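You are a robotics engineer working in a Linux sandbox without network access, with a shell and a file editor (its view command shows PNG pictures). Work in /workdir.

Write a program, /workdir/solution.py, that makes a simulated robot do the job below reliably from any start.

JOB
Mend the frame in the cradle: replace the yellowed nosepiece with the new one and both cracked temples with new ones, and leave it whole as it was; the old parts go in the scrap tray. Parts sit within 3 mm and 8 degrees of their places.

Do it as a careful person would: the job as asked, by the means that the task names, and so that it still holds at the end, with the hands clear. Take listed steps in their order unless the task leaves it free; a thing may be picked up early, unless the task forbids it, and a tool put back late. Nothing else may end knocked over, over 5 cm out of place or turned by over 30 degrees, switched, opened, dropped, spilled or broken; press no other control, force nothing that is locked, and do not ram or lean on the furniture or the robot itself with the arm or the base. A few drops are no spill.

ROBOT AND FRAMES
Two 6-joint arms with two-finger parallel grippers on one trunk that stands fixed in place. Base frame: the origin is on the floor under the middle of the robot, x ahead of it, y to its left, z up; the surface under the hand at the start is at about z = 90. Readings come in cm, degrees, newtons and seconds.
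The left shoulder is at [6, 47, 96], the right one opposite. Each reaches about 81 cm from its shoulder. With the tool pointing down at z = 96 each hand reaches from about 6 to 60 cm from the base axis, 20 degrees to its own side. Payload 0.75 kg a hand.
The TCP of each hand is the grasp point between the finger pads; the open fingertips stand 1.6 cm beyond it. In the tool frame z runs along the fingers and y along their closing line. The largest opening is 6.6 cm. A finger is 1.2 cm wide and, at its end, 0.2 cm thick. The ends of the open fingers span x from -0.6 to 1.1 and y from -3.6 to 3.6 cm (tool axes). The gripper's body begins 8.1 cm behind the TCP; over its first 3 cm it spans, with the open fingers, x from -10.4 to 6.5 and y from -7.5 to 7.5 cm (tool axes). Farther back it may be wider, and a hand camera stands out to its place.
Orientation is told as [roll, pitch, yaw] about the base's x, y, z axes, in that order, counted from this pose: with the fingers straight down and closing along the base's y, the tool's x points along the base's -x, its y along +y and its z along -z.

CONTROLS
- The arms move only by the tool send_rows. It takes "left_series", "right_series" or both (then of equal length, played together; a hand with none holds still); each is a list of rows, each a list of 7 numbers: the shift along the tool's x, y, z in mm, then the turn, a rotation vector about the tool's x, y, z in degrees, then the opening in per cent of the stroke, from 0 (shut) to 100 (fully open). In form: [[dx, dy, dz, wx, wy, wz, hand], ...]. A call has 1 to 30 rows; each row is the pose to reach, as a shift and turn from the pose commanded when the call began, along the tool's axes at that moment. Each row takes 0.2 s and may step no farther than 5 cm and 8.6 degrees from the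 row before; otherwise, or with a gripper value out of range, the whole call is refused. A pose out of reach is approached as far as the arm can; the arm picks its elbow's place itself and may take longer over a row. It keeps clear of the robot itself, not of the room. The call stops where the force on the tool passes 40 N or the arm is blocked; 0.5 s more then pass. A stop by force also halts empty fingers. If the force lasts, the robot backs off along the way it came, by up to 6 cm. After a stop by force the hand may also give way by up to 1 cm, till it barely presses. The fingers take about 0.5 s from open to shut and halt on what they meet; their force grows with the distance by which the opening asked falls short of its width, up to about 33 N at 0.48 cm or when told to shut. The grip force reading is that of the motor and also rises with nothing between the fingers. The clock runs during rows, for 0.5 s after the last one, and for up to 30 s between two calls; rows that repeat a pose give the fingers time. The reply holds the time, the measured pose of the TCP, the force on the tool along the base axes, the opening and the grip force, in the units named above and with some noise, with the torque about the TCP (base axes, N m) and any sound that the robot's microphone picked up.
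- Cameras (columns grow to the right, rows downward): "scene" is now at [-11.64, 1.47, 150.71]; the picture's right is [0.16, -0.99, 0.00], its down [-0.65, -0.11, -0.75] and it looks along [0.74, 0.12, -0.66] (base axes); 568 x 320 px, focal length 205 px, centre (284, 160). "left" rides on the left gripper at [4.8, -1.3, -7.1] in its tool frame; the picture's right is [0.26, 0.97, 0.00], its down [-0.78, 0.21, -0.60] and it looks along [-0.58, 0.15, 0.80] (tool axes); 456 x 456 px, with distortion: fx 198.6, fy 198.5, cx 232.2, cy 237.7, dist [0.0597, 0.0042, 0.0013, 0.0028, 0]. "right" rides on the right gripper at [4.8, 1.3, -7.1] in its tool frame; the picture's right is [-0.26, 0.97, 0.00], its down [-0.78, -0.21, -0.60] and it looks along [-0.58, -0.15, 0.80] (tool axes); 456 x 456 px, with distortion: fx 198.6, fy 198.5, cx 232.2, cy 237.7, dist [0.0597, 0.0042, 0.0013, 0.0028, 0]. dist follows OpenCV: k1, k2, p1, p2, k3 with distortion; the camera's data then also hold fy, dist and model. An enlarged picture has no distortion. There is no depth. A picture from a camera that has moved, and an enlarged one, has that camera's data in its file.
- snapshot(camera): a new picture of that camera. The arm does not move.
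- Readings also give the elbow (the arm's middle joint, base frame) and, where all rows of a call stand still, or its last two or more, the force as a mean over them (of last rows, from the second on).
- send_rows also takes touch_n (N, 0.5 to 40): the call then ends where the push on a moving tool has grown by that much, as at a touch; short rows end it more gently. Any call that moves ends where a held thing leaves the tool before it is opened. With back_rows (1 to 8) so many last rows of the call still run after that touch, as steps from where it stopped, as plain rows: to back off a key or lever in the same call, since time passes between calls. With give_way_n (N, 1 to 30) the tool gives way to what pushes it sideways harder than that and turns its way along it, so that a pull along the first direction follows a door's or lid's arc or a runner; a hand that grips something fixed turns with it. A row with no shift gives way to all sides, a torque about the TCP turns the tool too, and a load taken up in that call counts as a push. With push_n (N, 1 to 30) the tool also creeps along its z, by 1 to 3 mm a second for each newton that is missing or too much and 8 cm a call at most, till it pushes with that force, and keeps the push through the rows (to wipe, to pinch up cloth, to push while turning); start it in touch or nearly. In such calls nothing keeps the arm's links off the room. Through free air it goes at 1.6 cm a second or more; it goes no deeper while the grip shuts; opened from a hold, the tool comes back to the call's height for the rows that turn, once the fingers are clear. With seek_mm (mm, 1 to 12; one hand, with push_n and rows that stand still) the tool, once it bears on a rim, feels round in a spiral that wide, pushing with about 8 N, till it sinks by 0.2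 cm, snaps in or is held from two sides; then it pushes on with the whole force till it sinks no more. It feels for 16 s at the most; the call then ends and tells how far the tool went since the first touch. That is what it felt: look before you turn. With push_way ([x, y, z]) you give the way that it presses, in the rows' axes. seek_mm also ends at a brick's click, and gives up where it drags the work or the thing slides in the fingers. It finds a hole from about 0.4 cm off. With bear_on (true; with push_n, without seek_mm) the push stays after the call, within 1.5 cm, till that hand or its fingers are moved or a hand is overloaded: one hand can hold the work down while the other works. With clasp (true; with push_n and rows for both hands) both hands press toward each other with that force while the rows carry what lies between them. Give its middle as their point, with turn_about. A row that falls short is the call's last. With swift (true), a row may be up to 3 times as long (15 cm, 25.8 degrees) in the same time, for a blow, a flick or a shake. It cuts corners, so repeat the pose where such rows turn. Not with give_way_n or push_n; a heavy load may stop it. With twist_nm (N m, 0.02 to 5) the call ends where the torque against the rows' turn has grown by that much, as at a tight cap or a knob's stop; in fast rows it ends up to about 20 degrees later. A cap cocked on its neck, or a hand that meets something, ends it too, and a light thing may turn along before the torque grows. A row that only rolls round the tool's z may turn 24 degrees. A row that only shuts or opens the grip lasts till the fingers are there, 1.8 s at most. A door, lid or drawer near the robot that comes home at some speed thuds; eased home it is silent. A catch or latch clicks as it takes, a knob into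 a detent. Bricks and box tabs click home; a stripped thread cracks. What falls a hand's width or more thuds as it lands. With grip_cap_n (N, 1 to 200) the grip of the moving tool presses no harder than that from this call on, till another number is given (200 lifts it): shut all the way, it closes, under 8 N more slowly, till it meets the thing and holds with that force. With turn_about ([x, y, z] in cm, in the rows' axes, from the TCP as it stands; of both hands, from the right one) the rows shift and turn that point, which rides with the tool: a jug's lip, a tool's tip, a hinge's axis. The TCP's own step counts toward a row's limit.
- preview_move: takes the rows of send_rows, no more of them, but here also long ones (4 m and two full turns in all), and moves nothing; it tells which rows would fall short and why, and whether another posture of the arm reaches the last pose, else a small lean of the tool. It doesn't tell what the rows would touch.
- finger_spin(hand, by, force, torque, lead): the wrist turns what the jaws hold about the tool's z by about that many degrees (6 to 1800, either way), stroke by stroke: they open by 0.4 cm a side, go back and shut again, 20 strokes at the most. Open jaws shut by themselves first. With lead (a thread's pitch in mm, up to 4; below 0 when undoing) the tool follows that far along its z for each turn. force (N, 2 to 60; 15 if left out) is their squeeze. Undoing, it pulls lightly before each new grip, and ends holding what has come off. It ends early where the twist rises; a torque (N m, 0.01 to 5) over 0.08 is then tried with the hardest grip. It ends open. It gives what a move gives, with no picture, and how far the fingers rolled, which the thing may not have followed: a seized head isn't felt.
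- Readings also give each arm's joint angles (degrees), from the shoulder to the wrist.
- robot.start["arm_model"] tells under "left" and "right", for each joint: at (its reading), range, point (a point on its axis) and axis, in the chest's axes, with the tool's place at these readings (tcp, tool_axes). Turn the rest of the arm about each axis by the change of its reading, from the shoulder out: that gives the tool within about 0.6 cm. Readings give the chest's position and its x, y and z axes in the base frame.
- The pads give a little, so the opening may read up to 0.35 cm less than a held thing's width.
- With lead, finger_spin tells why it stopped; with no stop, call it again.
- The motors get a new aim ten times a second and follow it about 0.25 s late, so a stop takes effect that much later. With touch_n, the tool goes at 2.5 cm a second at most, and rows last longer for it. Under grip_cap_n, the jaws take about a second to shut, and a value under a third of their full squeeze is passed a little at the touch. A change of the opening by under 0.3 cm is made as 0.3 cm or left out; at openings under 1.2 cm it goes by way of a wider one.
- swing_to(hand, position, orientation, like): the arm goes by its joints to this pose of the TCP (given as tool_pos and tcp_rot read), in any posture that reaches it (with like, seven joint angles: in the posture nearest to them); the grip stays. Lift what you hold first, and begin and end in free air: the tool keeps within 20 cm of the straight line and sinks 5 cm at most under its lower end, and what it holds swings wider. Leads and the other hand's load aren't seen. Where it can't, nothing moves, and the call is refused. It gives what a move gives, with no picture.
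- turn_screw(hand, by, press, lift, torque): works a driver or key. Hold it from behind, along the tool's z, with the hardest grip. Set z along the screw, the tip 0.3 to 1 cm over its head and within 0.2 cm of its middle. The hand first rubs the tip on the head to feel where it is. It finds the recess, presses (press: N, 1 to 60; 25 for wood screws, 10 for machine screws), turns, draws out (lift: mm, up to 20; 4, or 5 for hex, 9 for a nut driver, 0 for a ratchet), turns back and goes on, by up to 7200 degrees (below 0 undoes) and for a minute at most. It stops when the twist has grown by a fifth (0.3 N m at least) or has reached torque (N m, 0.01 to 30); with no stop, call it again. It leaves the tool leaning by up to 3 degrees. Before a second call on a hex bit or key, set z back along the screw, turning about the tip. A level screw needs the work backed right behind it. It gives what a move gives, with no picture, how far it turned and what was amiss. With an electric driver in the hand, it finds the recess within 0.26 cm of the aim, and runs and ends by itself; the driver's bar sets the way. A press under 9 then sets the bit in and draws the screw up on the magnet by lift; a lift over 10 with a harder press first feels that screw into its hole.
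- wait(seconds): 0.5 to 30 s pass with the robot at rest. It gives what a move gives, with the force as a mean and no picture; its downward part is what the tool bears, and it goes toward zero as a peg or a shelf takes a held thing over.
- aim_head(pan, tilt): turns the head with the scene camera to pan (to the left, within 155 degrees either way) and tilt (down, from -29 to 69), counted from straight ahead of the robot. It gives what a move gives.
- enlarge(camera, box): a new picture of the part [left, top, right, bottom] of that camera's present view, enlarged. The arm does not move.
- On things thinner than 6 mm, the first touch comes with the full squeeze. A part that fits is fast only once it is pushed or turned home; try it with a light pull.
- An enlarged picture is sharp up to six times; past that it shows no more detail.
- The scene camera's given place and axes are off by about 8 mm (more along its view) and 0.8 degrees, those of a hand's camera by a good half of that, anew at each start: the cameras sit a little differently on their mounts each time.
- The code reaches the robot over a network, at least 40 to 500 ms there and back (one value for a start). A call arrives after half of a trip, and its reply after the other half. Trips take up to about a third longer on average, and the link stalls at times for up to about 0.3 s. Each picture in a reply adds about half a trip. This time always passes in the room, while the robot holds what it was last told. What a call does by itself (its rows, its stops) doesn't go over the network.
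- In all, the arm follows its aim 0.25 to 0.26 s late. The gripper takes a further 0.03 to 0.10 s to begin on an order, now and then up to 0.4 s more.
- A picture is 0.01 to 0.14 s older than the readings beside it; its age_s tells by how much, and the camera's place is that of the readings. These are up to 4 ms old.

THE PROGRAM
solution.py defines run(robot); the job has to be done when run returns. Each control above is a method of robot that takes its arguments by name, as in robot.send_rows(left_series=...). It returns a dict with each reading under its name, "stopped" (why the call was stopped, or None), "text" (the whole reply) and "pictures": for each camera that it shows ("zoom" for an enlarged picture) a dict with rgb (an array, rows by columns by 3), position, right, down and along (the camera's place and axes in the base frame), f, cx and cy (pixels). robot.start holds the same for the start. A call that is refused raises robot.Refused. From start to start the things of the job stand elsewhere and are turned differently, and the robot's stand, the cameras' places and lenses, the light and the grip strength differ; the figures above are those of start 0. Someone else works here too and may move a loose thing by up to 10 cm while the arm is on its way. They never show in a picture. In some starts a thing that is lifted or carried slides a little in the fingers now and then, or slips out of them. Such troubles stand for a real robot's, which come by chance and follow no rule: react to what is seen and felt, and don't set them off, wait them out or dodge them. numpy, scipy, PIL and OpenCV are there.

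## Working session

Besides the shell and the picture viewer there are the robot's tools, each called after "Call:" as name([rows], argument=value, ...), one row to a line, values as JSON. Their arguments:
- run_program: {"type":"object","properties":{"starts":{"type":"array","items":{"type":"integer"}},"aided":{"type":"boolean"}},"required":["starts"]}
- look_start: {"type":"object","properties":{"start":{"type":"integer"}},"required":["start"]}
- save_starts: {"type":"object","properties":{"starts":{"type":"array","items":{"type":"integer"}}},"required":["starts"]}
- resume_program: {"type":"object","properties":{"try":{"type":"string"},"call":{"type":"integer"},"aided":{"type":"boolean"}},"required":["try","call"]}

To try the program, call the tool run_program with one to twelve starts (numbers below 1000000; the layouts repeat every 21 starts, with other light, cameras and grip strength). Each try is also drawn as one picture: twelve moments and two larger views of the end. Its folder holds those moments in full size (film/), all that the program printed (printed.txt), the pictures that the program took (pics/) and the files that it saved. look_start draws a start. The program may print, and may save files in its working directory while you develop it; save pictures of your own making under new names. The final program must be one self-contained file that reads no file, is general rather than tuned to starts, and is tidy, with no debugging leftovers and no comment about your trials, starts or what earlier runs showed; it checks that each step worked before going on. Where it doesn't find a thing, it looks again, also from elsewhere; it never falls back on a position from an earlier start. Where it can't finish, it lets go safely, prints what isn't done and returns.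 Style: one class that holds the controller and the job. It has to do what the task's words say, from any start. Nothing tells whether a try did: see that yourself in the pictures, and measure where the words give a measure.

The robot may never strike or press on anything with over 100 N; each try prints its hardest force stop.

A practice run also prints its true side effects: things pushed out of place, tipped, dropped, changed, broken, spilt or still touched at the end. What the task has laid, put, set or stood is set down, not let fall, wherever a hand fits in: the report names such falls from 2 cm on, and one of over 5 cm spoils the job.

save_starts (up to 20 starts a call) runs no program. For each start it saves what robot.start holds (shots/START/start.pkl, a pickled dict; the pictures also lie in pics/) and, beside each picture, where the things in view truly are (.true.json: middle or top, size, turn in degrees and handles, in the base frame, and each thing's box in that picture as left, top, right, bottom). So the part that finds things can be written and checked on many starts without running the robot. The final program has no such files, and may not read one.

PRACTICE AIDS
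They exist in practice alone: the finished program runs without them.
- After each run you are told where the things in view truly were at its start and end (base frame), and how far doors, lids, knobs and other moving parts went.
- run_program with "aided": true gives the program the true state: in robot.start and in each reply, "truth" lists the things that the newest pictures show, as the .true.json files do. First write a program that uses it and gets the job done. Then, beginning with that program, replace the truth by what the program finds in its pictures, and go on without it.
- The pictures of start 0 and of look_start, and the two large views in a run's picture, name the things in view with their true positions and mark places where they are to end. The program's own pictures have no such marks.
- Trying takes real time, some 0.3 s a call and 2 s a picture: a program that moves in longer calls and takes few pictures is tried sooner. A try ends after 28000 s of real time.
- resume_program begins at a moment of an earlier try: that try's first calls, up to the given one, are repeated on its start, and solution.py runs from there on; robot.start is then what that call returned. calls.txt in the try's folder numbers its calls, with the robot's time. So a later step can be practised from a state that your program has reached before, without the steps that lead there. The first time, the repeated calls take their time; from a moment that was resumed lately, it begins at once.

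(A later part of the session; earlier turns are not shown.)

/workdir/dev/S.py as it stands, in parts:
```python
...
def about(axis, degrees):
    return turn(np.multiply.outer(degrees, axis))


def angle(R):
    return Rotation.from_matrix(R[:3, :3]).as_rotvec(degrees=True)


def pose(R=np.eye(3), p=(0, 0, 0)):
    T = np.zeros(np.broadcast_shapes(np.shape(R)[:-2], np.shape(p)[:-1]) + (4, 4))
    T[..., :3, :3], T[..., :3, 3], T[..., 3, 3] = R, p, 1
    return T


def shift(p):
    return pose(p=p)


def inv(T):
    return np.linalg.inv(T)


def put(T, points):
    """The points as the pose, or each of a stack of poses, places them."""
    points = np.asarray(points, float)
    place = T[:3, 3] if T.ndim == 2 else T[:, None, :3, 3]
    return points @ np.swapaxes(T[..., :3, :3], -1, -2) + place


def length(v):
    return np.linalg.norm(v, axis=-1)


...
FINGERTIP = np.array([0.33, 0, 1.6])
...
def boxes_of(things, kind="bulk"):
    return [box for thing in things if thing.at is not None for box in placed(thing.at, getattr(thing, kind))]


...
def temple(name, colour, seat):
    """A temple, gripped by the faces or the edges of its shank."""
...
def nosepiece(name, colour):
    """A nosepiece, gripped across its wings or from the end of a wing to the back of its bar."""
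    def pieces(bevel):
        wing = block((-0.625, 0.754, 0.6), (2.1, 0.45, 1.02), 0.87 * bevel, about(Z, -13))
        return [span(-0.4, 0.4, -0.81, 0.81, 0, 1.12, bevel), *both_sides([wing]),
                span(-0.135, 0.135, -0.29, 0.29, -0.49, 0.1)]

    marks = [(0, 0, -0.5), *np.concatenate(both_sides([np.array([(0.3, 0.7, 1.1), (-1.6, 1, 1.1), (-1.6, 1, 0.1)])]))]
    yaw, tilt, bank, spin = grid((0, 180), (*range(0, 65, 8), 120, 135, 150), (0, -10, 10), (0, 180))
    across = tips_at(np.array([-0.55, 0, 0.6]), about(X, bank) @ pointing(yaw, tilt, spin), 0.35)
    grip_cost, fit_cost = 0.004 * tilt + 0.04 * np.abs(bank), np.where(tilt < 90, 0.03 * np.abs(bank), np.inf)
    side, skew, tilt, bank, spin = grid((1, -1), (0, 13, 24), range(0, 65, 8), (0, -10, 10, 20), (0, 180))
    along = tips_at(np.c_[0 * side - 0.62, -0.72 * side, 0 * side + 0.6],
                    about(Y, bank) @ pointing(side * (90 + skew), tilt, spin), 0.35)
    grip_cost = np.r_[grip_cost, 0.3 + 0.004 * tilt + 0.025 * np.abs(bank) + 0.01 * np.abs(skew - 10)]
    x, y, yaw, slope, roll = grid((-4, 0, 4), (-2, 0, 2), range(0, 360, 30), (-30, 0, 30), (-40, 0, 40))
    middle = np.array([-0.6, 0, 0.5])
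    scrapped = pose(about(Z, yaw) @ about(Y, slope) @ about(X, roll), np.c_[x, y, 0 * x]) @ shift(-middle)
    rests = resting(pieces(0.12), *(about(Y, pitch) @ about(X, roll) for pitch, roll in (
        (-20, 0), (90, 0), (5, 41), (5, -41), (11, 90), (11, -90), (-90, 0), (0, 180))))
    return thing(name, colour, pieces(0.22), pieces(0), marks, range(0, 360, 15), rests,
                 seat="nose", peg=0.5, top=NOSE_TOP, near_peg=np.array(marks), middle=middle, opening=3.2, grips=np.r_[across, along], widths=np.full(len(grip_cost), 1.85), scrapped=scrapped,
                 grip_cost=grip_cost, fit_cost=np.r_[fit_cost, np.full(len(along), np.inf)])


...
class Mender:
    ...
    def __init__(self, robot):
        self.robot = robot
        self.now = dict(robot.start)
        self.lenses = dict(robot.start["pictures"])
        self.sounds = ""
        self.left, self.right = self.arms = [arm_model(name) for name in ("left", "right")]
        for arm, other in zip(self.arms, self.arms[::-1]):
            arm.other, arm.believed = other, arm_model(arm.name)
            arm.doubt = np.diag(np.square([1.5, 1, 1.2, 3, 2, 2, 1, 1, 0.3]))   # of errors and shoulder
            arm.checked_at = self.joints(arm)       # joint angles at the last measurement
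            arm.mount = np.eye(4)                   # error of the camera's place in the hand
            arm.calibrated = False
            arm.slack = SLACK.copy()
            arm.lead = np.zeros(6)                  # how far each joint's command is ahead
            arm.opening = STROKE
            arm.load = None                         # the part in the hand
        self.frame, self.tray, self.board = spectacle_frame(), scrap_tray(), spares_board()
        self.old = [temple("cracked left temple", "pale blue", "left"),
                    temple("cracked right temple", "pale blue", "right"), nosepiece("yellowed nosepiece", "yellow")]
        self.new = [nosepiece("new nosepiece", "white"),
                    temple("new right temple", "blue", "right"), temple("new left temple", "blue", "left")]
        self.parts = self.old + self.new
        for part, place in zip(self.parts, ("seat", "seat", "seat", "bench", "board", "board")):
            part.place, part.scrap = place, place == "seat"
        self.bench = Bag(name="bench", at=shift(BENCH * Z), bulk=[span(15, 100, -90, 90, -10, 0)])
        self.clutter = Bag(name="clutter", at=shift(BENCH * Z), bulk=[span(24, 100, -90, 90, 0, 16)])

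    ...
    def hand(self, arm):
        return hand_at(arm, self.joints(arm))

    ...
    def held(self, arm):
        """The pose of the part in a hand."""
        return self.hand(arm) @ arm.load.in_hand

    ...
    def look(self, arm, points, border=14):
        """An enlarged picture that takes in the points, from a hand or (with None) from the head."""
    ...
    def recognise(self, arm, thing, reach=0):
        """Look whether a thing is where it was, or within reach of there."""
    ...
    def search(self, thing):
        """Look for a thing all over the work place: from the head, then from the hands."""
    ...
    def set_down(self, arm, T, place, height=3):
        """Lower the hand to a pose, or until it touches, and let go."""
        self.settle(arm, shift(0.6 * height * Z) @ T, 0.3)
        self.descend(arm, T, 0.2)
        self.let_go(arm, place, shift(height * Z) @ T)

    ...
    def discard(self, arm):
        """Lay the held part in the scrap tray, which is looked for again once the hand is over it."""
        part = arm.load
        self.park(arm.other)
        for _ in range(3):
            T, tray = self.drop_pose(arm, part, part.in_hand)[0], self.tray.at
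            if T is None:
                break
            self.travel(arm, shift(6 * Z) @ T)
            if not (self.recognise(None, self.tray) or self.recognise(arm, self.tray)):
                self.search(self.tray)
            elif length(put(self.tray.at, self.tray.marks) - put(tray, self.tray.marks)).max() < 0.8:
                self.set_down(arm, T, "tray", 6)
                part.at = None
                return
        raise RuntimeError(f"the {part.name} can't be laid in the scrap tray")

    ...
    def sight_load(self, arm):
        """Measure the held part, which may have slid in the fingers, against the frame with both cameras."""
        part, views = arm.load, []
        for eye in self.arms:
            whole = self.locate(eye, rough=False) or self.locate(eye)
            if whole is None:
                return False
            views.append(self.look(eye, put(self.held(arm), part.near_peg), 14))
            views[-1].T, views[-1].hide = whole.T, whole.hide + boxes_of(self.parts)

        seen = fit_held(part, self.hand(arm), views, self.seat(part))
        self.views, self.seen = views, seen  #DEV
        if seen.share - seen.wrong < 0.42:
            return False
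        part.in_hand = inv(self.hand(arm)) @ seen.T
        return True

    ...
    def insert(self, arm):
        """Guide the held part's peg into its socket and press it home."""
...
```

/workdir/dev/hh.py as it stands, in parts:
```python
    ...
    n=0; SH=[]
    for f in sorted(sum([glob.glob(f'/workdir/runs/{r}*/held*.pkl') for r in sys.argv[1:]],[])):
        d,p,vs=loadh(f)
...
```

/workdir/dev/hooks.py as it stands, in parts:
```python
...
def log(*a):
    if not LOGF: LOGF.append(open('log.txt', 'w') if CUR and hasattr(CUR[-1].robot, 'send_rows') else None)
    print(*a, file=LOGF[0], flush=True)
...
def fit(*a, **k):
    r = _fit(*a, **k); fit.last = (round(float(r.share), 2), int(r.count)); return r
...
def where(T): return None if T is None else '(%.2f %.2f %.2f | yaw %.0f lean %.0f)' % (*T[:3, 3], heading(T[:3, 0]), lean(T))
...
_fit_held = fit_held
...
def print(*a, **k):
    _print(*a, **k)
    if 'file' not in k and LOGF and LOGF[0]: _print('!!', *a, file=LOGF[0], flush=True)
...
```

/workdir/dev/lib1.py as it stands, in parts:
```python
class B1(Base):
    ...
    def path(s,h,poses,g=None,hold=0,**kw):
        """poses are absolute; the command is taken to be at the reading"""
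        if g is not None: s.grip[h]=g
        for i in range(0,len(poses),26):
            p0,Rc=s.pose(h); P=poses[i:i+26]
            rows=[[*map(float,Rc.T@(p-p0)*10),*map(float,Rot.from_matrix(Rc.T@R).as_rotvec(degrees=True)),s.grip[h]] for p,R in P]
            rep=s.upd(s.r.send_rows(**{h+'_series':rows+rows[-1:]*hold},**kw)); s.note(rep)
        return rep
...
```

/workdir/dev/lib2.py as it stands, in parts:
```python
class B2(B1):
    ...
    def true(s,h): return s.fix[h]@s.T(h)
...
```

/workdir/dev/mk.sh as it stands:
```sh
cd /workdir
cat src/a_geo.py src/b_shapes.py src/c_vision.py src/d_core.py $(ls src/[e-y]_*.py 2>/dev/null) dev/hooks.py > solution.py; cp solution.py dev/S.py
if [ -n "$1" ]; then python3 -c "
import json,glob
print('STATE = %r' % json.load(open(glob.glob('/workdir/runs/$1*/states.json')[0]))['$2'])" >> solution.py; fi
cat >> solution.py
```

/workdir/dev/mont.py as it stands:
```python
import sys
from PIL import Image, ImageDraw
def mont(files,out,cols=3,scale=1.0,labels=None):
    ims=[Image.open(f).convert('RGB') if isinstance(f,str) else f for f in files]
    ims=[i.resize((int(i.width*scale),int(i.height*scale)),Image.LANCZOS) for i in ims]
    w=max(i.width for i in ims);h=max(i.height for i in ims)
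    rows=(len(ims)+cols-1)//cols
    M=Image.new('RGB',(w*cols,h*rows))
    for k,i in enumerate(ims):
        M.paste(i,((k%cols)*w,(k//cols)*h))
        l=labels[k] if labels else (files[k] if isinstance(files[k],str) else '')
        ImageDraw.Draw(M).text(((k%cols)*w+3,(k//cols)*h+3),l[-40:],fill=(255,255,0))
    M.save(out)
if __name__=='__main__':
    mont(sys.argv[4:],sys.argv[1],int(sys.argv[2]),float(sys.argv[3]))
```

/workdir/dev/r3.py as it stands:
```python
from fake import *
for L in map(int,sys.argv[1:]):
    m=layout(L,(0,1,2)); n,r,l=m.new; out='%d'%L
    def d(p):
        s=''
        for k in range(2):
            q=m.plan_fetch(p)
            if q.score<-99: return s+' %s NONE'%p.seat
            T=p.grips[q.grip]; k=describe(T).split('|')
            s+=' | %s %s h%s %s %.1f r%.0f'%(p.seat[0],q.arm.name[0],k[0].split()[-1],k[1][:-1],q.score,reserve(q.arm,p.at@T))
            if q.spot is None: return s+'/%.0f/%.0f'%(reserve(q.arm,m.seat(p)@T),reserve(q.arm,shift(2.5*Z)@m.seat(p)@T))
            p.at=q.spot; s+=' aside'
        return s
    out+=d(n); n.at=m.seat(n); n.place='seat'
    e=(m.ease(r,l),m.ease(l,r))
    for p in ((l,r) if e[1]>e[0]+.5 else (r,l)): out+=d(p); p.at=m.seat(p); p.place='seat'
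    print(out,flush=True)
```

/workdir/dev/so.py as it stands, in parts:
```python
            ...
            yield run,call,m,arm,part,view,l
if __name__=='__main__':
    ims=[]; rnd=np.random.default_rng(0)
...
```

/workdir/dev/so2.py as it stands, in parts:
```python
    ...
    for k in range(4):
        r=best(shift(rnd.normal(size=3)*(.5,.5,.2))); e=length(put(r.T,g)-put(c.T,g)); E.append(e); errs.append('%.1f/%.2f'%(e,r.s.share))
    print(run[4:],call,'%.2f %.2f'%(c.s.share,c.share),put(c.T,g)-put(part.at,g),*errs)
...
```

View /tmp/m.png

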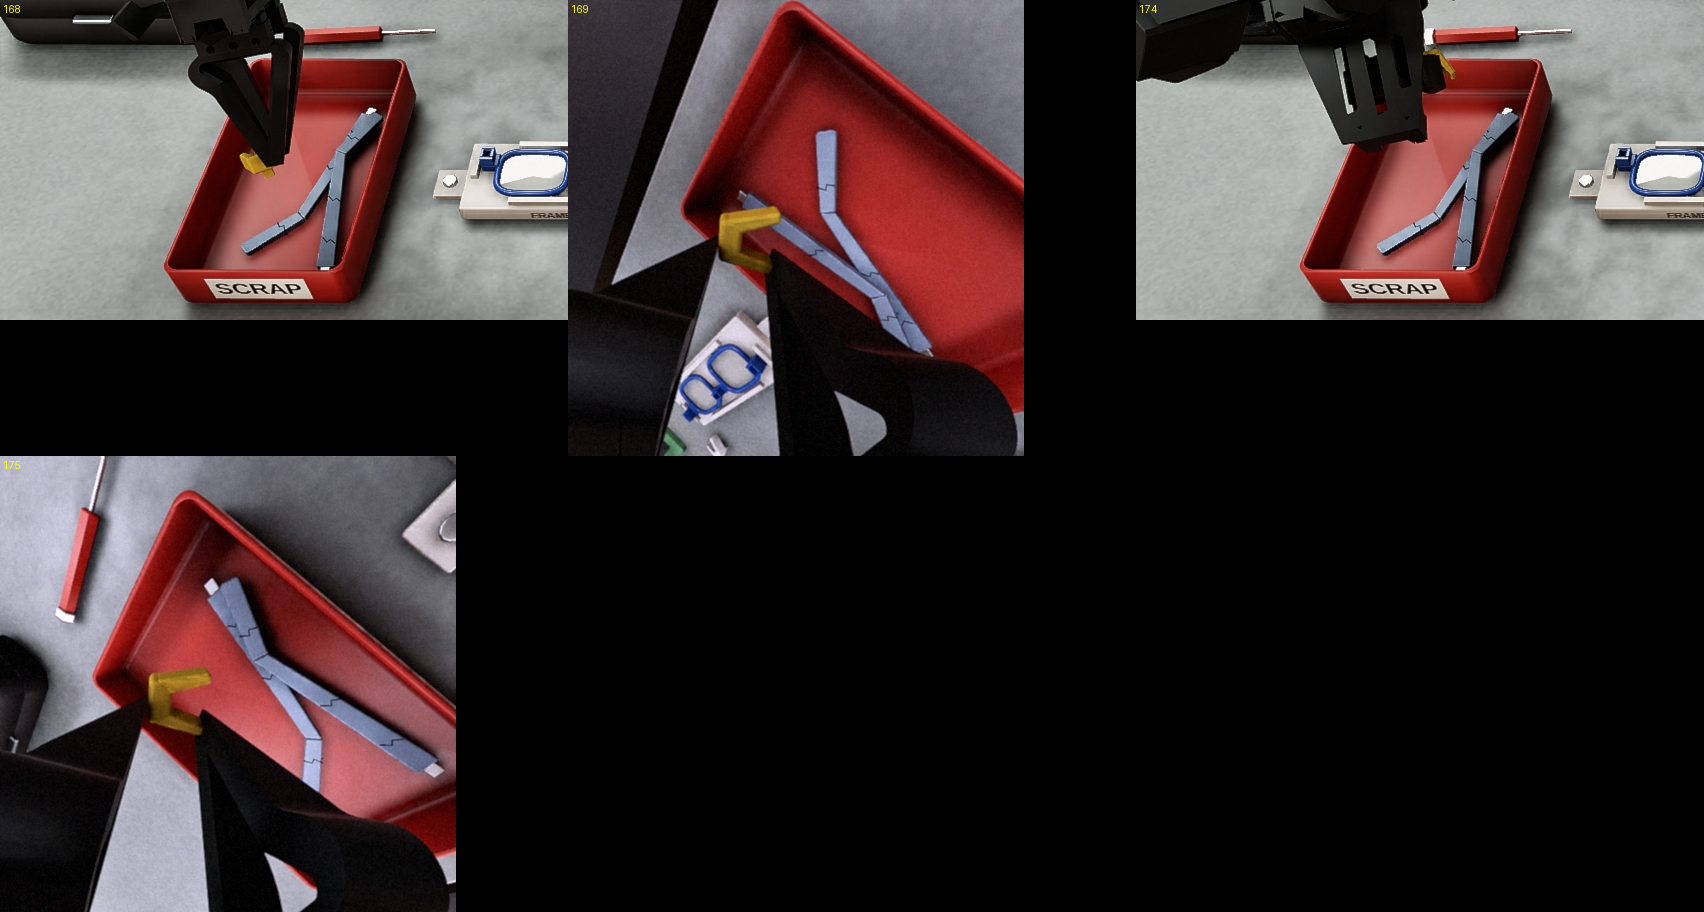

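```bash
cd /workdir; python3 - <<'E'
import sys; sys.path.insert(0,'dev'); from ed import *
sub(G,'''            if not (self.recognise(None, self.tray) or self.recognise(arm, self.tray)):
                self.search(self.tray)
            elif length(put(self.tray.at, self.tray.marks) - put(tray, self.tray.marks)).max() < 0.8:
                self.set_down(arm, T, "tray", 6)
''','''            if not (self.recognise(arm, self.tray) or self.recognise(None, self.tray)):
                self.search(self.tray)
            elif length(put(self.tray.at, self.tray.marks) - put(tray, self.tray.marks)).max() < 1.5:
                self.set_down(arm, self.tray.at @ inv(tray) @ T, "tray", 6)
''')
E
sed -n 134,218p runs/047_start122/log.txt | grep -v "locate" | cut -c1-170
```

```text
FETCH new nosepiece left 87 (45.4 4.8 90.5 | -52 10 -66) spot None score 2.0
  travel 196 left (44.4 5.5 100.4 | -60 10 0)
  note 197 new nosepiece True 0.79 150 (46.21 4.61 90.62 | yaw 19 lean 20)
FETCH new nosepiece left 87 (45.6 4.3 90.7 | -49 10 -65) spot None score 2.1
  travel 198 left (45.2 4.8 94.1 | -49 10 -65)
  note 199 new nosepiece True 0.64 185 (46.30 4.81 90.37 | yaw 19 lean 20)
  trim 204 [0.1] -> [0.09 0.01 0.09]
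  gripped 205 1.43 [ 0.16 -0.01 -0.09]
MARK pick206 call 206 t 367.6 cpu 23
  travel 208 left (40.7 14.8 95.8 | -149 19 -147)
  travel 210 left (39.8 14.3 95.4 | -149 19 -147)
  travel 211 right (34.3 9.9 97.6 | 40 60 -0)
  sight 216 True 0.52 162 w0.00 before [-0.07 -0.04  2.05] now [0.17 0.19 1.9 ] [  1.  -14.3   2.8]
  sight 221 True 0.50 150 w0.00 before [0.1  0.02 2.  ] now [0.12 0.08 2.04] [ 1.2 -1.4 -0.1]
  sight 226 True 0.52 149 w0.00 before [-0.03 -0.06  0.58] now [-0.15 -0.05  1.52] [-0.  0.  1.]
  trim 230 [0.23 0.09 0.06 0.02] -> [ 0.09 -0.03  1.79]
  sight 235 True 0.69 222 w0.00 before [-0.09  0.16  0.04] now [-0.5  -0.01  0.24] [-2.6 20.4 -0.3]
  enter 236 False
  sight 241 True 0.67 220 w0.00 before [-0.05  0.14  0.18] now [-0.09  0.14  0.13] [-1.7  2.9 -0.4]
  trim 243 [0.2  0.03] -> [ 0.07 -0.04  0.65]
  sight 248 True 0.63 201 w0.00 before [ 0.3  -0.05 -0.06] now [ 0.35 -0.09 -0.05] [-3.7  1.  -0.3]
  enter 249 False
  sight 254 True 0.71 224 w0.00 before [ 0.14 -0.11  0.81] now [ 0.14 -0.09  0.85] [ 1.1 -0.1  0. ]
  trim 260 [0.16 0.12 0.18 0.1  0.11 0.06] -> [ 0.08 -0.1   1.14]
  sight 265 True 0.72 228 w0.00 before [ 0.22 -0.27  0.37] now [ 0.17 -0.3   0.39] [0.6 0.7 0.2]
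  trim 267 [0.21 0.05] -> [ 0.09 -0.06  0.83]
  sight 272 True 0.58 185 w0.00 before [ 0.13 -0.09  0.08] now [ 0.13 -0.13  0.02] [0.1 1.3 0.2]
  trim 273 [0.05] -> [-0.02  0.01  0.38]
  sight 278 True 0.67 231 w0.00 before [-0.02 -0.03 -0.12] now [-0.07 -0.02 -0.09] [ 0.6  2.6 -0.3]
  enter 279 False
  sight 284 True 0.66 218 w0.00 before [0.14 0.17 0.57] now [0.08 0.1  0.57] [-0.  -0.1  0. ]
  trim 286 [0.16 0.04] -> [ 0.01 -0.03  0.98]
  sight 291 True 0.64 211 w0.00 before [ 0.21 -0.15 -0.03] now [ 0.3  -0.08 -0.01] [-0.1 -0.4  0.1]
  trim 294 [0.1  0.13 0.06] -> [-0.01 -0.07  0.48]
  sight 299 True 0.66 220 w0.00 before [ 0.03 -0.03 -0.13] now [ 0.04 -0.06 -0.15] [-0.1  0.8 -0.2]
  enter 299 True
    bear 300 left -3 [ 0.18 -0.09  0.31] [1.5, -0.8, 2.2]
    bear 301 left -6 [ 0.2  -0.07  0.27] [6.2, -5.2, 10.0]
    bear 302 left -3 [-0.01  0.   -0.  ] [-1.3, 1.2, 1.7]
  let go 303 new nosepiece socket (40.58 14.36 92.56 | yaw -1 lean 0) low 92.07
MARK insert306 call 306 t 465.1 cpu 44
PRESS left (40.4 14.4 93.6 | 0 0 1) reserve 22
  travel 307 right (26.0 -38.0 116.4 | 45 10 -0)
  travel 309 left (40.4 14.4 96.6 | 0 0 1)
  travel 312 left (40.4 14.4 95.9 | 0 0 1)
   >> 315 stopped in row 5 (left hand): the force on the tool changed by as much as was asked; the commanded pose now lies on the row's line, as far along as the tool got
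  touch 315 [0.05 0.01 0.01]
    bear 316 left -3 [-0.19  0.19 -0.01] [-5.0, 5.7, -0.1]
    bear 317 left -6 [-0.17  0.2  -0.02] [-4.9, 4.7, 5.4]
    bear 318 left -9 [-0.11  0.13 -0.04] [1.3, -0.4, 12.0]
   >> 319 heard: snap
    bear 319 left -12 [-0.13  0.17 -0.15] [3.4, -2.6, 14.3]
    bear 320 left -3 [-0.13  0.06  0.03] [-1.0, 1.2, 1.6]
  lift off 324 None iou 0.05
MARK press324 call 324 t 490.5 cpu 45
  travel 325 left (26.0 38.0 116.4 | -45 10 0)
  shows 326 new nosepiece True area 1.70
```

```bash
cd /workdir/dev; python3 -c "
from mont import mont
d='../runs/047_start122/'
mont([d+'sight%d.jpg'%k for k in (216,226,235,248)],'/tmp/m.png',2,.9)"
```

```text
(no output)
```

View /tmp/m.png

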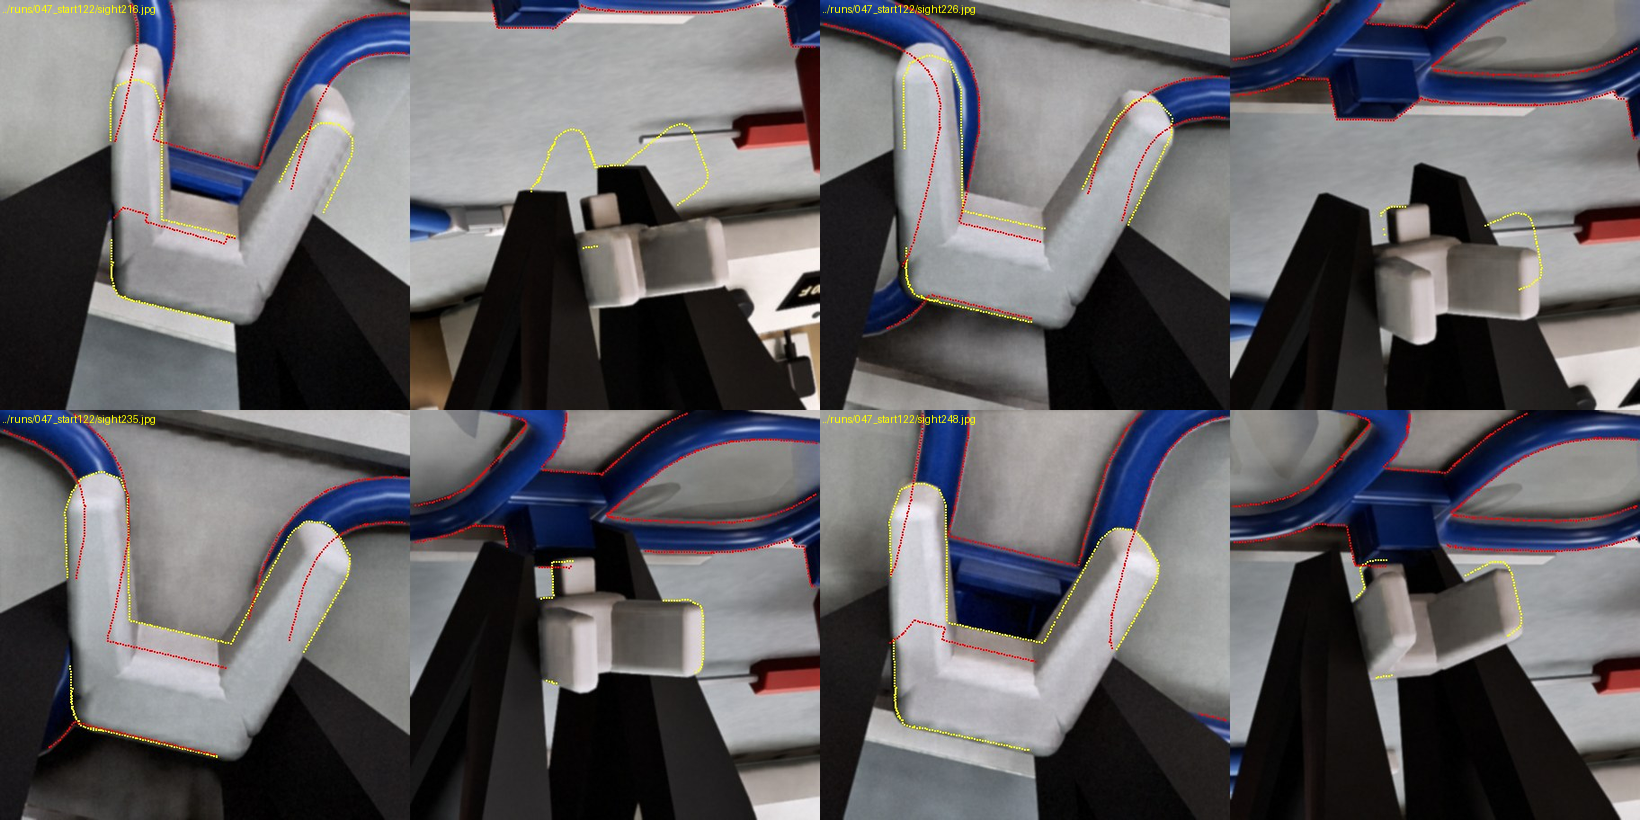

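```bash
cd /workdir; bash dev/mk.sh </dev/null; cd dev; cat > hd.py <<'E'
from lay import *
import time,os
cv2.setNumThreads(1)
PARTS={'new nosepiece':nosepiece('new nosepiece','white'),'new left temple':temple('l','blue','left'),'new right temple':temple('r','blue','right')}
def load(f,far):
    d=pickle.load(open(f,'rb')); vs=[Bag(**{**v,'image':cv2.imdecode(v['image'],1).astype('f4')}) for v in d['views']]
    if far:
        for v in vs:
            side=np.sign(put(inv(d['hand']),v.T[:3,3])[1])
            v.hide=[b for i,b in enumerate(v.hide) if i>=13 or (put(inv(d['hand']),b)[:,1]*side).max()>0]
    p=PARTS[d['name']]; p.in_hand=d['in_hand']; return d,p,vs
def files(kind):
    out=[]
    for run in sorted(glob.glob('/workdir/runs/04[27]*')):
        fs=sorted(glob.glob(run+'/held*.pkl')); fs=[f for f in fs if kind in pickle.load(open(f,'rb'))['name']]
        out+=fs[1:2]+fs[5:6]*(kind=='temple')
    return out
if __name__=='__main__':
    far=int(sys.argv[1]); kind=sys.argv[2]; rnd=np.random.default_rng(0); bad=n=rej=0; sh=[]; t=time.time()
    for f in files(kind):
        d,p,vs=load(f,far); tip=-p.peg*Z
        p.in_hand=inv(d['hand'])@d['T']; ref=S._fit_held(p,d['hand'],vs,d['seat']); base=p.in_hand; sh.append(ref.share-ref.wrong); o=[]
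        for k in range(4):
            a=rnd.uniform(-1,1,3)*((.6,1,22) if p.top else (.4,1,14))
            p.in_hand=shift(FINGERTIP+(a[0],0,0))@pose(about(Y,a[2]))@shift(-FINGERTIP)@base@shift(a[1]*Z)
            r=S._fit_held(p,d['hand'],vs,d['seat']); e=length(put(r.T,tip)-put(ref.T,tip)); n+=1
            ok=r.share-r.wrong>=.42; bad+=e>.15 and ok; rej+=not ok
            if e>.15: o.append('%.1f/%.2f'%(e,r.share-r.wrong))
        print(f[18:26],f[-7:-4],'%.2f d%.2f'%(sh[-1],length(put(ref.T,tip)-put(d['T'],tip))),*o,end=' | ')
    print('\nfar',far,'bad',bad,'rejected',rej,'of',n,'share',np.percentile(sh,[10,50]),time.time()-t)
E
(python3 hd.py 0 nose > /tmp/a3.txt & python3 hd.py 1 nose > /tmp/b3.txt; wait); cat /tmp/a3.txt /tmp/b3.txt
```

```text
start105 185 0.76 d0.00 | start107 191 0.69 d0.00 | start111 185 0.68 d0.01 | start113 197 0.61 d0.02 0.7/0.58 | start116 201 0.74 d0.01 | start117 180 0.77 d0.00 | start121 184 0.64 d0.01 | start122 238 0.49 d0.01 1.0/0.47 1.1/0.58 1.2/0.55 | start105 216 0.72 d0.00 1.1/0.45 | start106 219 0.71 d0.00 0.3/0.56 0.3/0.58 | start109 230 0.76 d0.00 | start116 217 0.73 d0.04 | start122 221 0.52 d0.10 1.4/0.57 0.4/0.50 0.3/0.50 0.6/0.44 | start129 190 0.48 d0.16 1.3/0.38 0.2/0.48 | start131 220 0.75 d0.01 | start133 222 0.62 d0.00 | start134 199 0.75 d0.00 | start135 203 0.69 d0.00 | start142 212 0.78 d0.00 | start145 232 0.67 d0.01 0.3/0.61 | 
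far 0 bad 13 rejected 1 of 80 share [0.52 0.7 ] 120.4278872013092
start105 185 0.75 d0.00 | start107 191 0.66 d0.02 | start111 185 0.63 d0.01 0.4/0.54 | start113 197 0.57 d0.01 | start116 201 0.67 d0.00 | start117 180 0.82 d0.00 | start121 184 0.69 d0.01 | start122 238 0.46 d0.01 0.4/0.43 1.1/0.35 1.1/0.37 | start105 216 0.67 d0.02 0.8/0.34 | start106 219 0.70 d0.01 0.5/0.52 | start109 230 0.74 d0.00 | start116 217 0.73 d0.05 | start122 221 0.48 d0.32 1.4/0.46 0.2/0.44 0.6/0.48 0.6/0.45 | start129 190 0.59 d0.14 | start131 220 0.68 d0.01 | start133 222 0.56 d0.03 | start134 199 0.76 d0.00 | start135 203 0.73 d0.01 | start142 212 0.81 d0.00 | start145 232 0.56 d0.01 0.2/0.54 0.6/0.49 0.3/0.52 | 
far 1 bad 10 rejected 3 of 80 share [0.55 0.68] 127.0637571811676
```

```bash
cd /workdir/dev; cat > hd2.py <<'E'
from hd import *
R='/workdir/runs/047_start122/held%d.pkl'
t=pickle.load(open(R%248,'rb')); true=inv(t['hand'])@t['T']; ims=[]
for k in 216,221,226:
  for far in 0,1:
    d,p,vs=load(R%k,far); was=p.in_hand; print(k,far,'prior->true',(inv(was)@true)[:3,3],angle(inv(was)@true),end=' ')
    r0=S._fit_held(p,d['hand'],vs,d['seat'])
    p.in_hand=true; r=fit(p.shape,d['hand']@true,vs,None,(.3,.3,.3,3,3,2),(12,8,5,4,3),pivot=0*Z)
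    print('found %.2f %d cr %.2f err %.2f'%(r0.share,r0.count,r0.crispness,length((r0.T-r.T)[:3,3])),'true %.2f %d cr %.2f'%(r.share,r.count,r.crispness))
print('true in hand',true[:3,3],'tip',FINGERTIP)
E
python3 hd2.py; grep -B3 -A8 "FETCH new nose" ../runs/042_start122/log.txt | grep "FETCH\|note\|gripped" | tail -5; python3 - <<'E'
import glob,re
for d in sorted(glob.glob('../runs/04[0-7]*')):
    try: L=open(d+'/log.txt').read().split('\n')
    except: continue
    for i,l in enumerate(L):
        if l.startswith('FETCH new nose'): f=l
        if l.startswith('  gripped'): g=l.split()[2]
        if l.startswith('  sight') and 'f' in dir() and f:
            print(d[8:].replace('start',''),f.split()[4],f.split('|')[1].split(')')[0],g,l.split('True')[-1].split()[0],l.split('now')[1]); f=None
E
```

```text
216 0 prior->true [-0.53  0.1   0.77] [-5.31  5.13  1.92] found 0.56 174 cr 0.33 err 1.15 true 0.53 169 cr 0.37
216 1 prior->true [-0.53  0.1   0.77] [-5.31  5.13  1.92] found 0.55 222 cr 0.39 err 0.14 true 0.52 228 cr 0.36
221 0 prior->true [-0.4  -0.09  1.08] [-5.56 19.93 -0.36] found 0.52 156 cr 0.30 err 1.12 true 0.50 155 cr 0.33
221 1 prior->true [-0.4  -0.09  1.08] [-5.56 19.93 -0.36] found 0.49 211 cr 0.28 err 1.14 true 0.46 196 cr 0.27
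226 0 prior->true [-0.38 -0.1   1.03] [-7.17 20.59 -0.41] found 0.53 151 cr 0.31 err 0.33 true 0.74 211 cr 0.51
226 1 prior->true [-0.38 -0.1   1.03] [-7.17 20.59 -0.41] found 0.65 277 cr 0.45 err 0.07 true 0.70 303 cr 0.51
true in hand [0.51 0.11 0.95] tip [0.33 0.   1.6 ]
FETCH new nosepiece left 92 (46.6 4.4 90.4 | -98 10 71) spot None score 2.9
  note 210 new nosepiece True 0.67 114 (47.41 4.19 90.72 | yaw 15 lean 20)
FETCH new nosepiece left 86 (46.8 4.0 90.7 | -54 11 115) spot None score 3.0
  note 212 new nosepiece True 0.76 185 (47.35 4.33 90.57 | yaw 15 lean 22)
  gripped 222 1.62 [-0.03  0.12 -0.23]
040_64 6  -176 28 1 1.75 0.56  [ 0.25 -0.2   1.84] [-1.7  0.1  1.6]
040_67 85  -146 4 2 1.78 0.62  [-0.27 -0.28  2.82] [-2.8 14.4 -0.7]
040_73 6  74 28 -0 1.81 0.57  [0.26 0.12 2.26] [0.3 0.9 1.8]
040_75 6  11 28 0 1.7 0.59  [0.1  0.18 2.3 ] [-0.9  0.7 -1. ]
040_76 12  113 36 0 1.81 sight  [0.14 0.07 2.55] [-0.  -0.9  0.2]
040_77 72  3 20 179 1.77 0.48  [-0.1  -0.05  2.16] [-0.3  0.3  1.6]
040_81 72  -18 20 180 1.75 0.59  [0.19 0.   2.13] [ 0.2 -0.   0.8]
041_103 72  39 20 179 1.71 0.60  [-0.55  0.2   2.17] [-2.3 12.   0.9]
041_84 7  -59 28 -179 1.79 0.58  [-0.1  -0.08  1.87] [2.1 0.9 1.1]
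041_86 91  143 4 -178 1.76 0.54  [-0.07  0.08  2.31] [-1.   0.7  1.8]
041_87 6  -62 28 -0 1.78 0.52  [0.3  0.02 2.41] [ 2.  -0.7  1.2]
041_89 6  175 28 -0 1.82 sight  [-0.05 -0.03  2.14] [-0.4  0.2 -0.1]
041_92 85  -43 4 2 1.72 0.45  [-0.08 -0.18  2.35] [ 1.4  1.9 -0.8]
041_99 7  -0 28 180 1.72 0.46  [-0.04  0.08  2.28] [-1.4 -0.3 -1.5]
042_105 83  -149 16 38 1.85 0.61  [0.33 0.28 2.63] [ 5.4  0.6 -0.2]
042_107 89  30 10 65 1.6 0.48  [-0.13  0.27  3.18] [8.8 5.8 3.8]
042_111 72  60 20 180 1.66 0.55  [0.36 0.1  2.44] [-1.8 -0.8  1.4]
042_113 85  -43 4 0 1.7 0.51  [ 0.16 -0.01  2.31] [ 2.  -2.2  1.5]
042_116 7  -1 28 -180 1.65 0.64  [-0.06  0.01  2.68] [-1.4 -2.9 -0.3]
042_116 6  -0 8 -0 0.32 0.95  [0.08 0.06 2.13] [ 0.5  1.  -0.4]
042_117 6  11 28 -0 1.74 0.61  [0.21 0.11 2.63] [1.2 0.3 0.9]
042_121 18  -84 44 -0 1.76 0.47  [ 0.22 -0.01  2.32] [ 1.9 -1.4  0.1]
042_122 86  -54 11 115 1.62 0.42  [-0.74 -0.15  2.4 ] [-7.4  0.1  3.7]
047_105 18  0 44 1 1.78 0.43  [-0.04  0.34  2.48] [1.2 1.1 0.2]
047_106 13  4 36 -180 1.85 0.66  [0.45 0.01 2.64] [0.4 1.5 0.6]
047_109 90  30 4 -2 1.7 0.55  [0.06 0.04 2.29] [-0.  -0.2  0.8]
047_116 19  1 44 -180 1.78 0.59  [0.05 0.17 2.5 ] [-4.6  2.7  3.7]
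047_122 87  -49 10 -65 1.43 0.52  [0.17 0.19 1.9 ] [  1.  -14.3   2.8]
047_129 18  -61 44 0 1.78 sight  [0.32 0.11 2.45] [-0.1  0.2  0. ]
047_131 18  -0 44 0 1.78 0.44  [-0.24  0.07  2.53] [1.6 2.  1.1]
047_133 90  -27 4 4 1.79 0.42  [ 0.03 -0.22  2.2 ] [-3.4 -0.7 -1.4]
047_134 73  -44 20 -0 1.68 0.53  [ 0.1  -0.06  2.71] [ 2.1 -0.1  0.7]
047_135 18  31 44 0 1.8 0.50  [0.11 0.01 2.61] [ 2.4 -1.  -1.2]
047_142 18  -85 44 -1 1.76 0.48  [-0.08 -0.33  2.41] [ 1.3 -0.1  0.4]
047_145 72  17 21 178 1.68 0.57  [-0.17 -0.12  2.61] [ 0.1 -3.4 -0.6]
```

```bash
cd /workdir; python3 - <<'E'
import sys; sys.path.insert(0,'dev'); from ed import *
sub(B,'np.where(tilt < 90, 0.03 * np.abs(bank), np.inf)','np.where((tilt < 90) & (bank == 0), 0, np.inf)')
E
cd dev; (python3 hd.py 0 temple > /tmp/a3.txt & python3 hd.py 1 temple > /tmp/b3.txt; wait); cat /tmp/a3.txt /tmp/b3.txt | sed 's/start//g; s/ d0.0[0-9]//g'; cd ..; bash dev/mk.sh </dev/null; cd dev; (python3 r3.py 2 4 5 6 7 8 > /tmp/a3.txt &  python3 r3.py 10 13 14 16 17 18 19 > /tmp/b3.txt; wait); cat /tmp/a3.txt /tmp/b3.txt | sed 's/| [lr] [lr] .*//'
```

```text
105 261 0.93 | 105 310 0.87 | 106 207 0.70 | 106 259 0.86 | 107 258 0.90 | 107 306 0.85 | 111 257 0.84 | 111 305 0.79 | 113 261 0.84 0.3/0.54 | 113 318 0.75 | 116 337 0.92 | 116 390 0.90 | 117 250 0.78 | 117 296 0.85 | 121 249 0.91 | 121 301 0.83 d0.15 | 105 305 0.85 | 105 353 0.82 | 106 291 0.84 | 106 340 0.88 | 109 301 0.77 0.2/0.55 | 109 354 0.84 | 116 284 0.87 | 116 336 0.86 | 122 354 0.95 | 122 409 0.82 | 129 277 0.86 | 129 339 0.87 | 131 288 0.85 | 131 336 0.89 | 133 295 0.85 | 133 356 0.81 | 134 277 0.77 | 134 332 0.95 | 135 273 0.86 | 135 321 0.82 | 142 279 0.93 | 142 336 0.88 | 145 306 0.60 0.3/0.52 | 145 335 0.68 d0.13 0.6/0.64 0.6/0.65 0.4/0.68 0.4/0.65 | 
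far 0 bad 7 rejected 0 of 160 share [0.77 0.85] 190.04177260398865
105 261 0.93 | 105 310 0.87 | 106 207 0.71 | 106 259 0.86 | 107 258 0.90 | 107 306 0.85 | 111 257 0.84 | 111 305 0.79 | 113 261 0.84 0.3/0.54 | 113 318 0.77 | 116 337 0.92 | 116 390 0.90 | 117 250 0.78 | 117 296 0.85 | 121 249 0.91 | 121 301 0.83 d0.15 | 105 305 0.85 | 105 353 0.82 | 106 291 0.84 | 106 340 0.88 | 109 301 0.77 0.2/0.55 | 109 354 0.83 | 116 284 0.87 | 116 336 0.86 | 122 354 0.95 | 122 409 0.82 | 129 277 0.84 | 129 339 0.87 | 131 288 0.85 | 131 336 0.89 | 133 295 0.85 | 133 356 0.81 | 134 277 0.77 | 134 332 0.95 | 135 273 0.87 | 135 321 0.82 | 142 279 0.93 | 142 336 0.88 | 145 306 0.60 | 145 335 0.67 d0.13 0.6/0.65 0.6/0.64 0.4/0.62 0.4/0.64 | 
far 1 bad 6 rejected 0 of 160 share [0.77 0.85] 176.22439312934875
2 | n l h0.2  0 0 0 2.8 r28/35/32 
4 | n l h0.3  180 24 180 3.8 r34/18/16 
5 | n r h0.3  0 8 0 2.1 r32/5/2 
6 | n l h0.2  0 0 -180 4.0 r40/26/23 
7 | n r h0.3  -112 44 150 1.2 r23 aside | n l h0.3  180 16 0 3.9 r42/24/22 
8 | n l h0.2  0 0 0 3.1 r33/17/14 
10 | n r h0.3  0 24 0 3.4 r3/14/12 
13 | n r h0.3  0 24 0 3.7 r39/14/12 
14 | n l h0.2  0 0 -180 4.0 r23/30/30 
16 | n l h0.3  0 24 0 1.3 r5/10/7 
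17 | n l h0.3  180 8 0 2.3 r4/22/19 
18 | n l h0.3  0 16 180 3.9 r15/41/40 
19 | n l h0.3  -128 41 -31 1.7 r17 aside | n l h0.2  0 0 -180 4.0 r24/18/15 
```

```bash
cd /workdir; python3 - <<'E'
import sys; sys.path.insert(0,'dev'); from ed import *
sub(G,'''            views.append(self.look(eye, put(self.held(arm), part.near_peg), 14))
            views[-1].T, views[-1].hide = whole.T, whole.hide + boxes_of(self.parts)

''','''            view, local = self.look(eye, put(self.held(arm), part.near_peg), 14), inv(self.hand(arm))
            in_front = [box for box in whole.hide if (put(local, box)[:, 1] * (local @ whole.T)[1, 3]).max() > 0]
            view.T, view.hide = whole.T, in_front + boxes_of(self.parts)
            views.append(view)
''')
E
awk '/MARK pick292/,/MARK insert355/' runs/047_start145/log.txt | grep -v locate | cut -c1-150; cd dev; python3 -c "
from mont import mont
d='../runs/047_start145/'
mont([d+'sight%d.jpg'%k for k in (306,335)],'/tmp/m.png',2,.9)"
```

```text
MARK pick292 call 292 t 445.3 cpu 39
  travel 293 left (42.4 16.7 101.3 | -90 62 0)
  travel 295 left (42.4 14.0 99.9 | -90 62 0)
  travel 296 right (40.5 8.5 97.2 | 70 30 180)
  sight 301 True 0.76 284 w0.05 before [-0.   -0.05  2.38] now [-0.16  0.33  2.5 ] [1.8 0.  0.1]
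  sight 306 True 0.67 239 w0.04 before [-0.02  0.11  1.55] now [-0.01  0.08  1.58] [-2.2 -0.3 -0.2]
  sight 311 True 0.77 267 w0.05 before [ 0.02 -0.02  0.61] now [0.04 0.01 0.6 ] [-0.2  0.1  0.4]
  trim 315 [0.1  0.1  0.07 0.05] -> [ 0.04 -0.07  1.12]
  sight 320 True 0.69 246 w0.07 before [ 0.  -0.1 -0.2] now [ 0.01 -0.45 -0.35] [-5.6  1.2  0.3]
  enter 321 False
  sight 326 True 0.69 224 w0.13 before [-0.06 -0.09  0.54] now [0.06 0.08 0.68] [ 4.6  0.3 -0.3]
  trim 330 [0.17 0.17 0.2  0.02] -> [ 0.06 -0.05  1.24]
  sight 335 True 0.72 228 w0.06 before [ 0.06  0.03 -0.1 ] now [ 0.05  0.2  -0.04] [ 6.   1.4 -0.8]
  trim 344 [0.14 0.17 0.1  0.08 0.07 0.16 0.14 0.15] -> [ 0.18 -0.09  0.54]
  sight 349 True 0.64 216 w0.07 before [ 0.11 -0.   -0.46] now [-0.02 -0.08 -0.46] [ 4.3  2.  -0.2]
  enter 349 True
   >> 350 heard: snap
    bear 350 left -3 [-0.03 -0.18 -0.01] [6.5, -3.8, 3.1]
    bear 351 left -3 [-0.    0.01  0.  ] [3.7, -0.6, 4.4]
  let go 352 new left temple seat (42.44 14.53 92.47 | yaw -1 lean 0) low 91.86
MARK insert355 call 355 t 500.4 cpu 51
```

View /tmp/m.png

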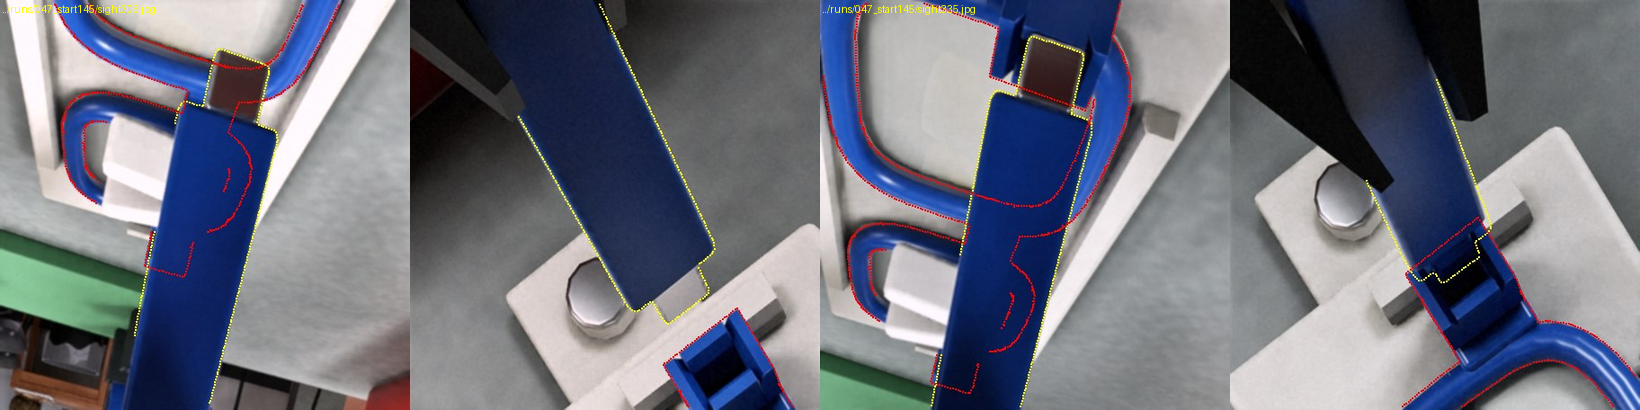

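```bash
cd /workdir; ls; wc -l src/*.py; cat dev/mk.sh; ls runs | tail -15
```

```text
dev
pics
runs
shots
solution.py
src
start0
  264 src/a_geo.py
  128 src/b_shapes.py
  289 src/c_vision.py
  266 src/d_core.py
  296 src/e_see.py
  180 src/f_plan.py
  321 src/g_job.py
 1744 total
cd /workdir
cat src/a_geo.py src/b_shapes.py src/c_vision.py src/d_core.py $(ls src/[e-y]_*.py 2>/dev/null) dev/hooks.py > solution.py; cp solution.py dev/S.py
if [ -n "$1" ]; then python3 -c "
import json,glob
print('STATE = %r' % json.load(open(glob.glob('/workdir/runs/$1*/states.json')[0]))['$2'])" >> solution.py; fi
cat >> solution.py
044_start116
045_start122
046_start122
047_start105
047_start106
047_start109
047_start116
047_start122
047_start129
047_start131
047_start133
047_start134
047_start135
047_start142
047_start145
```

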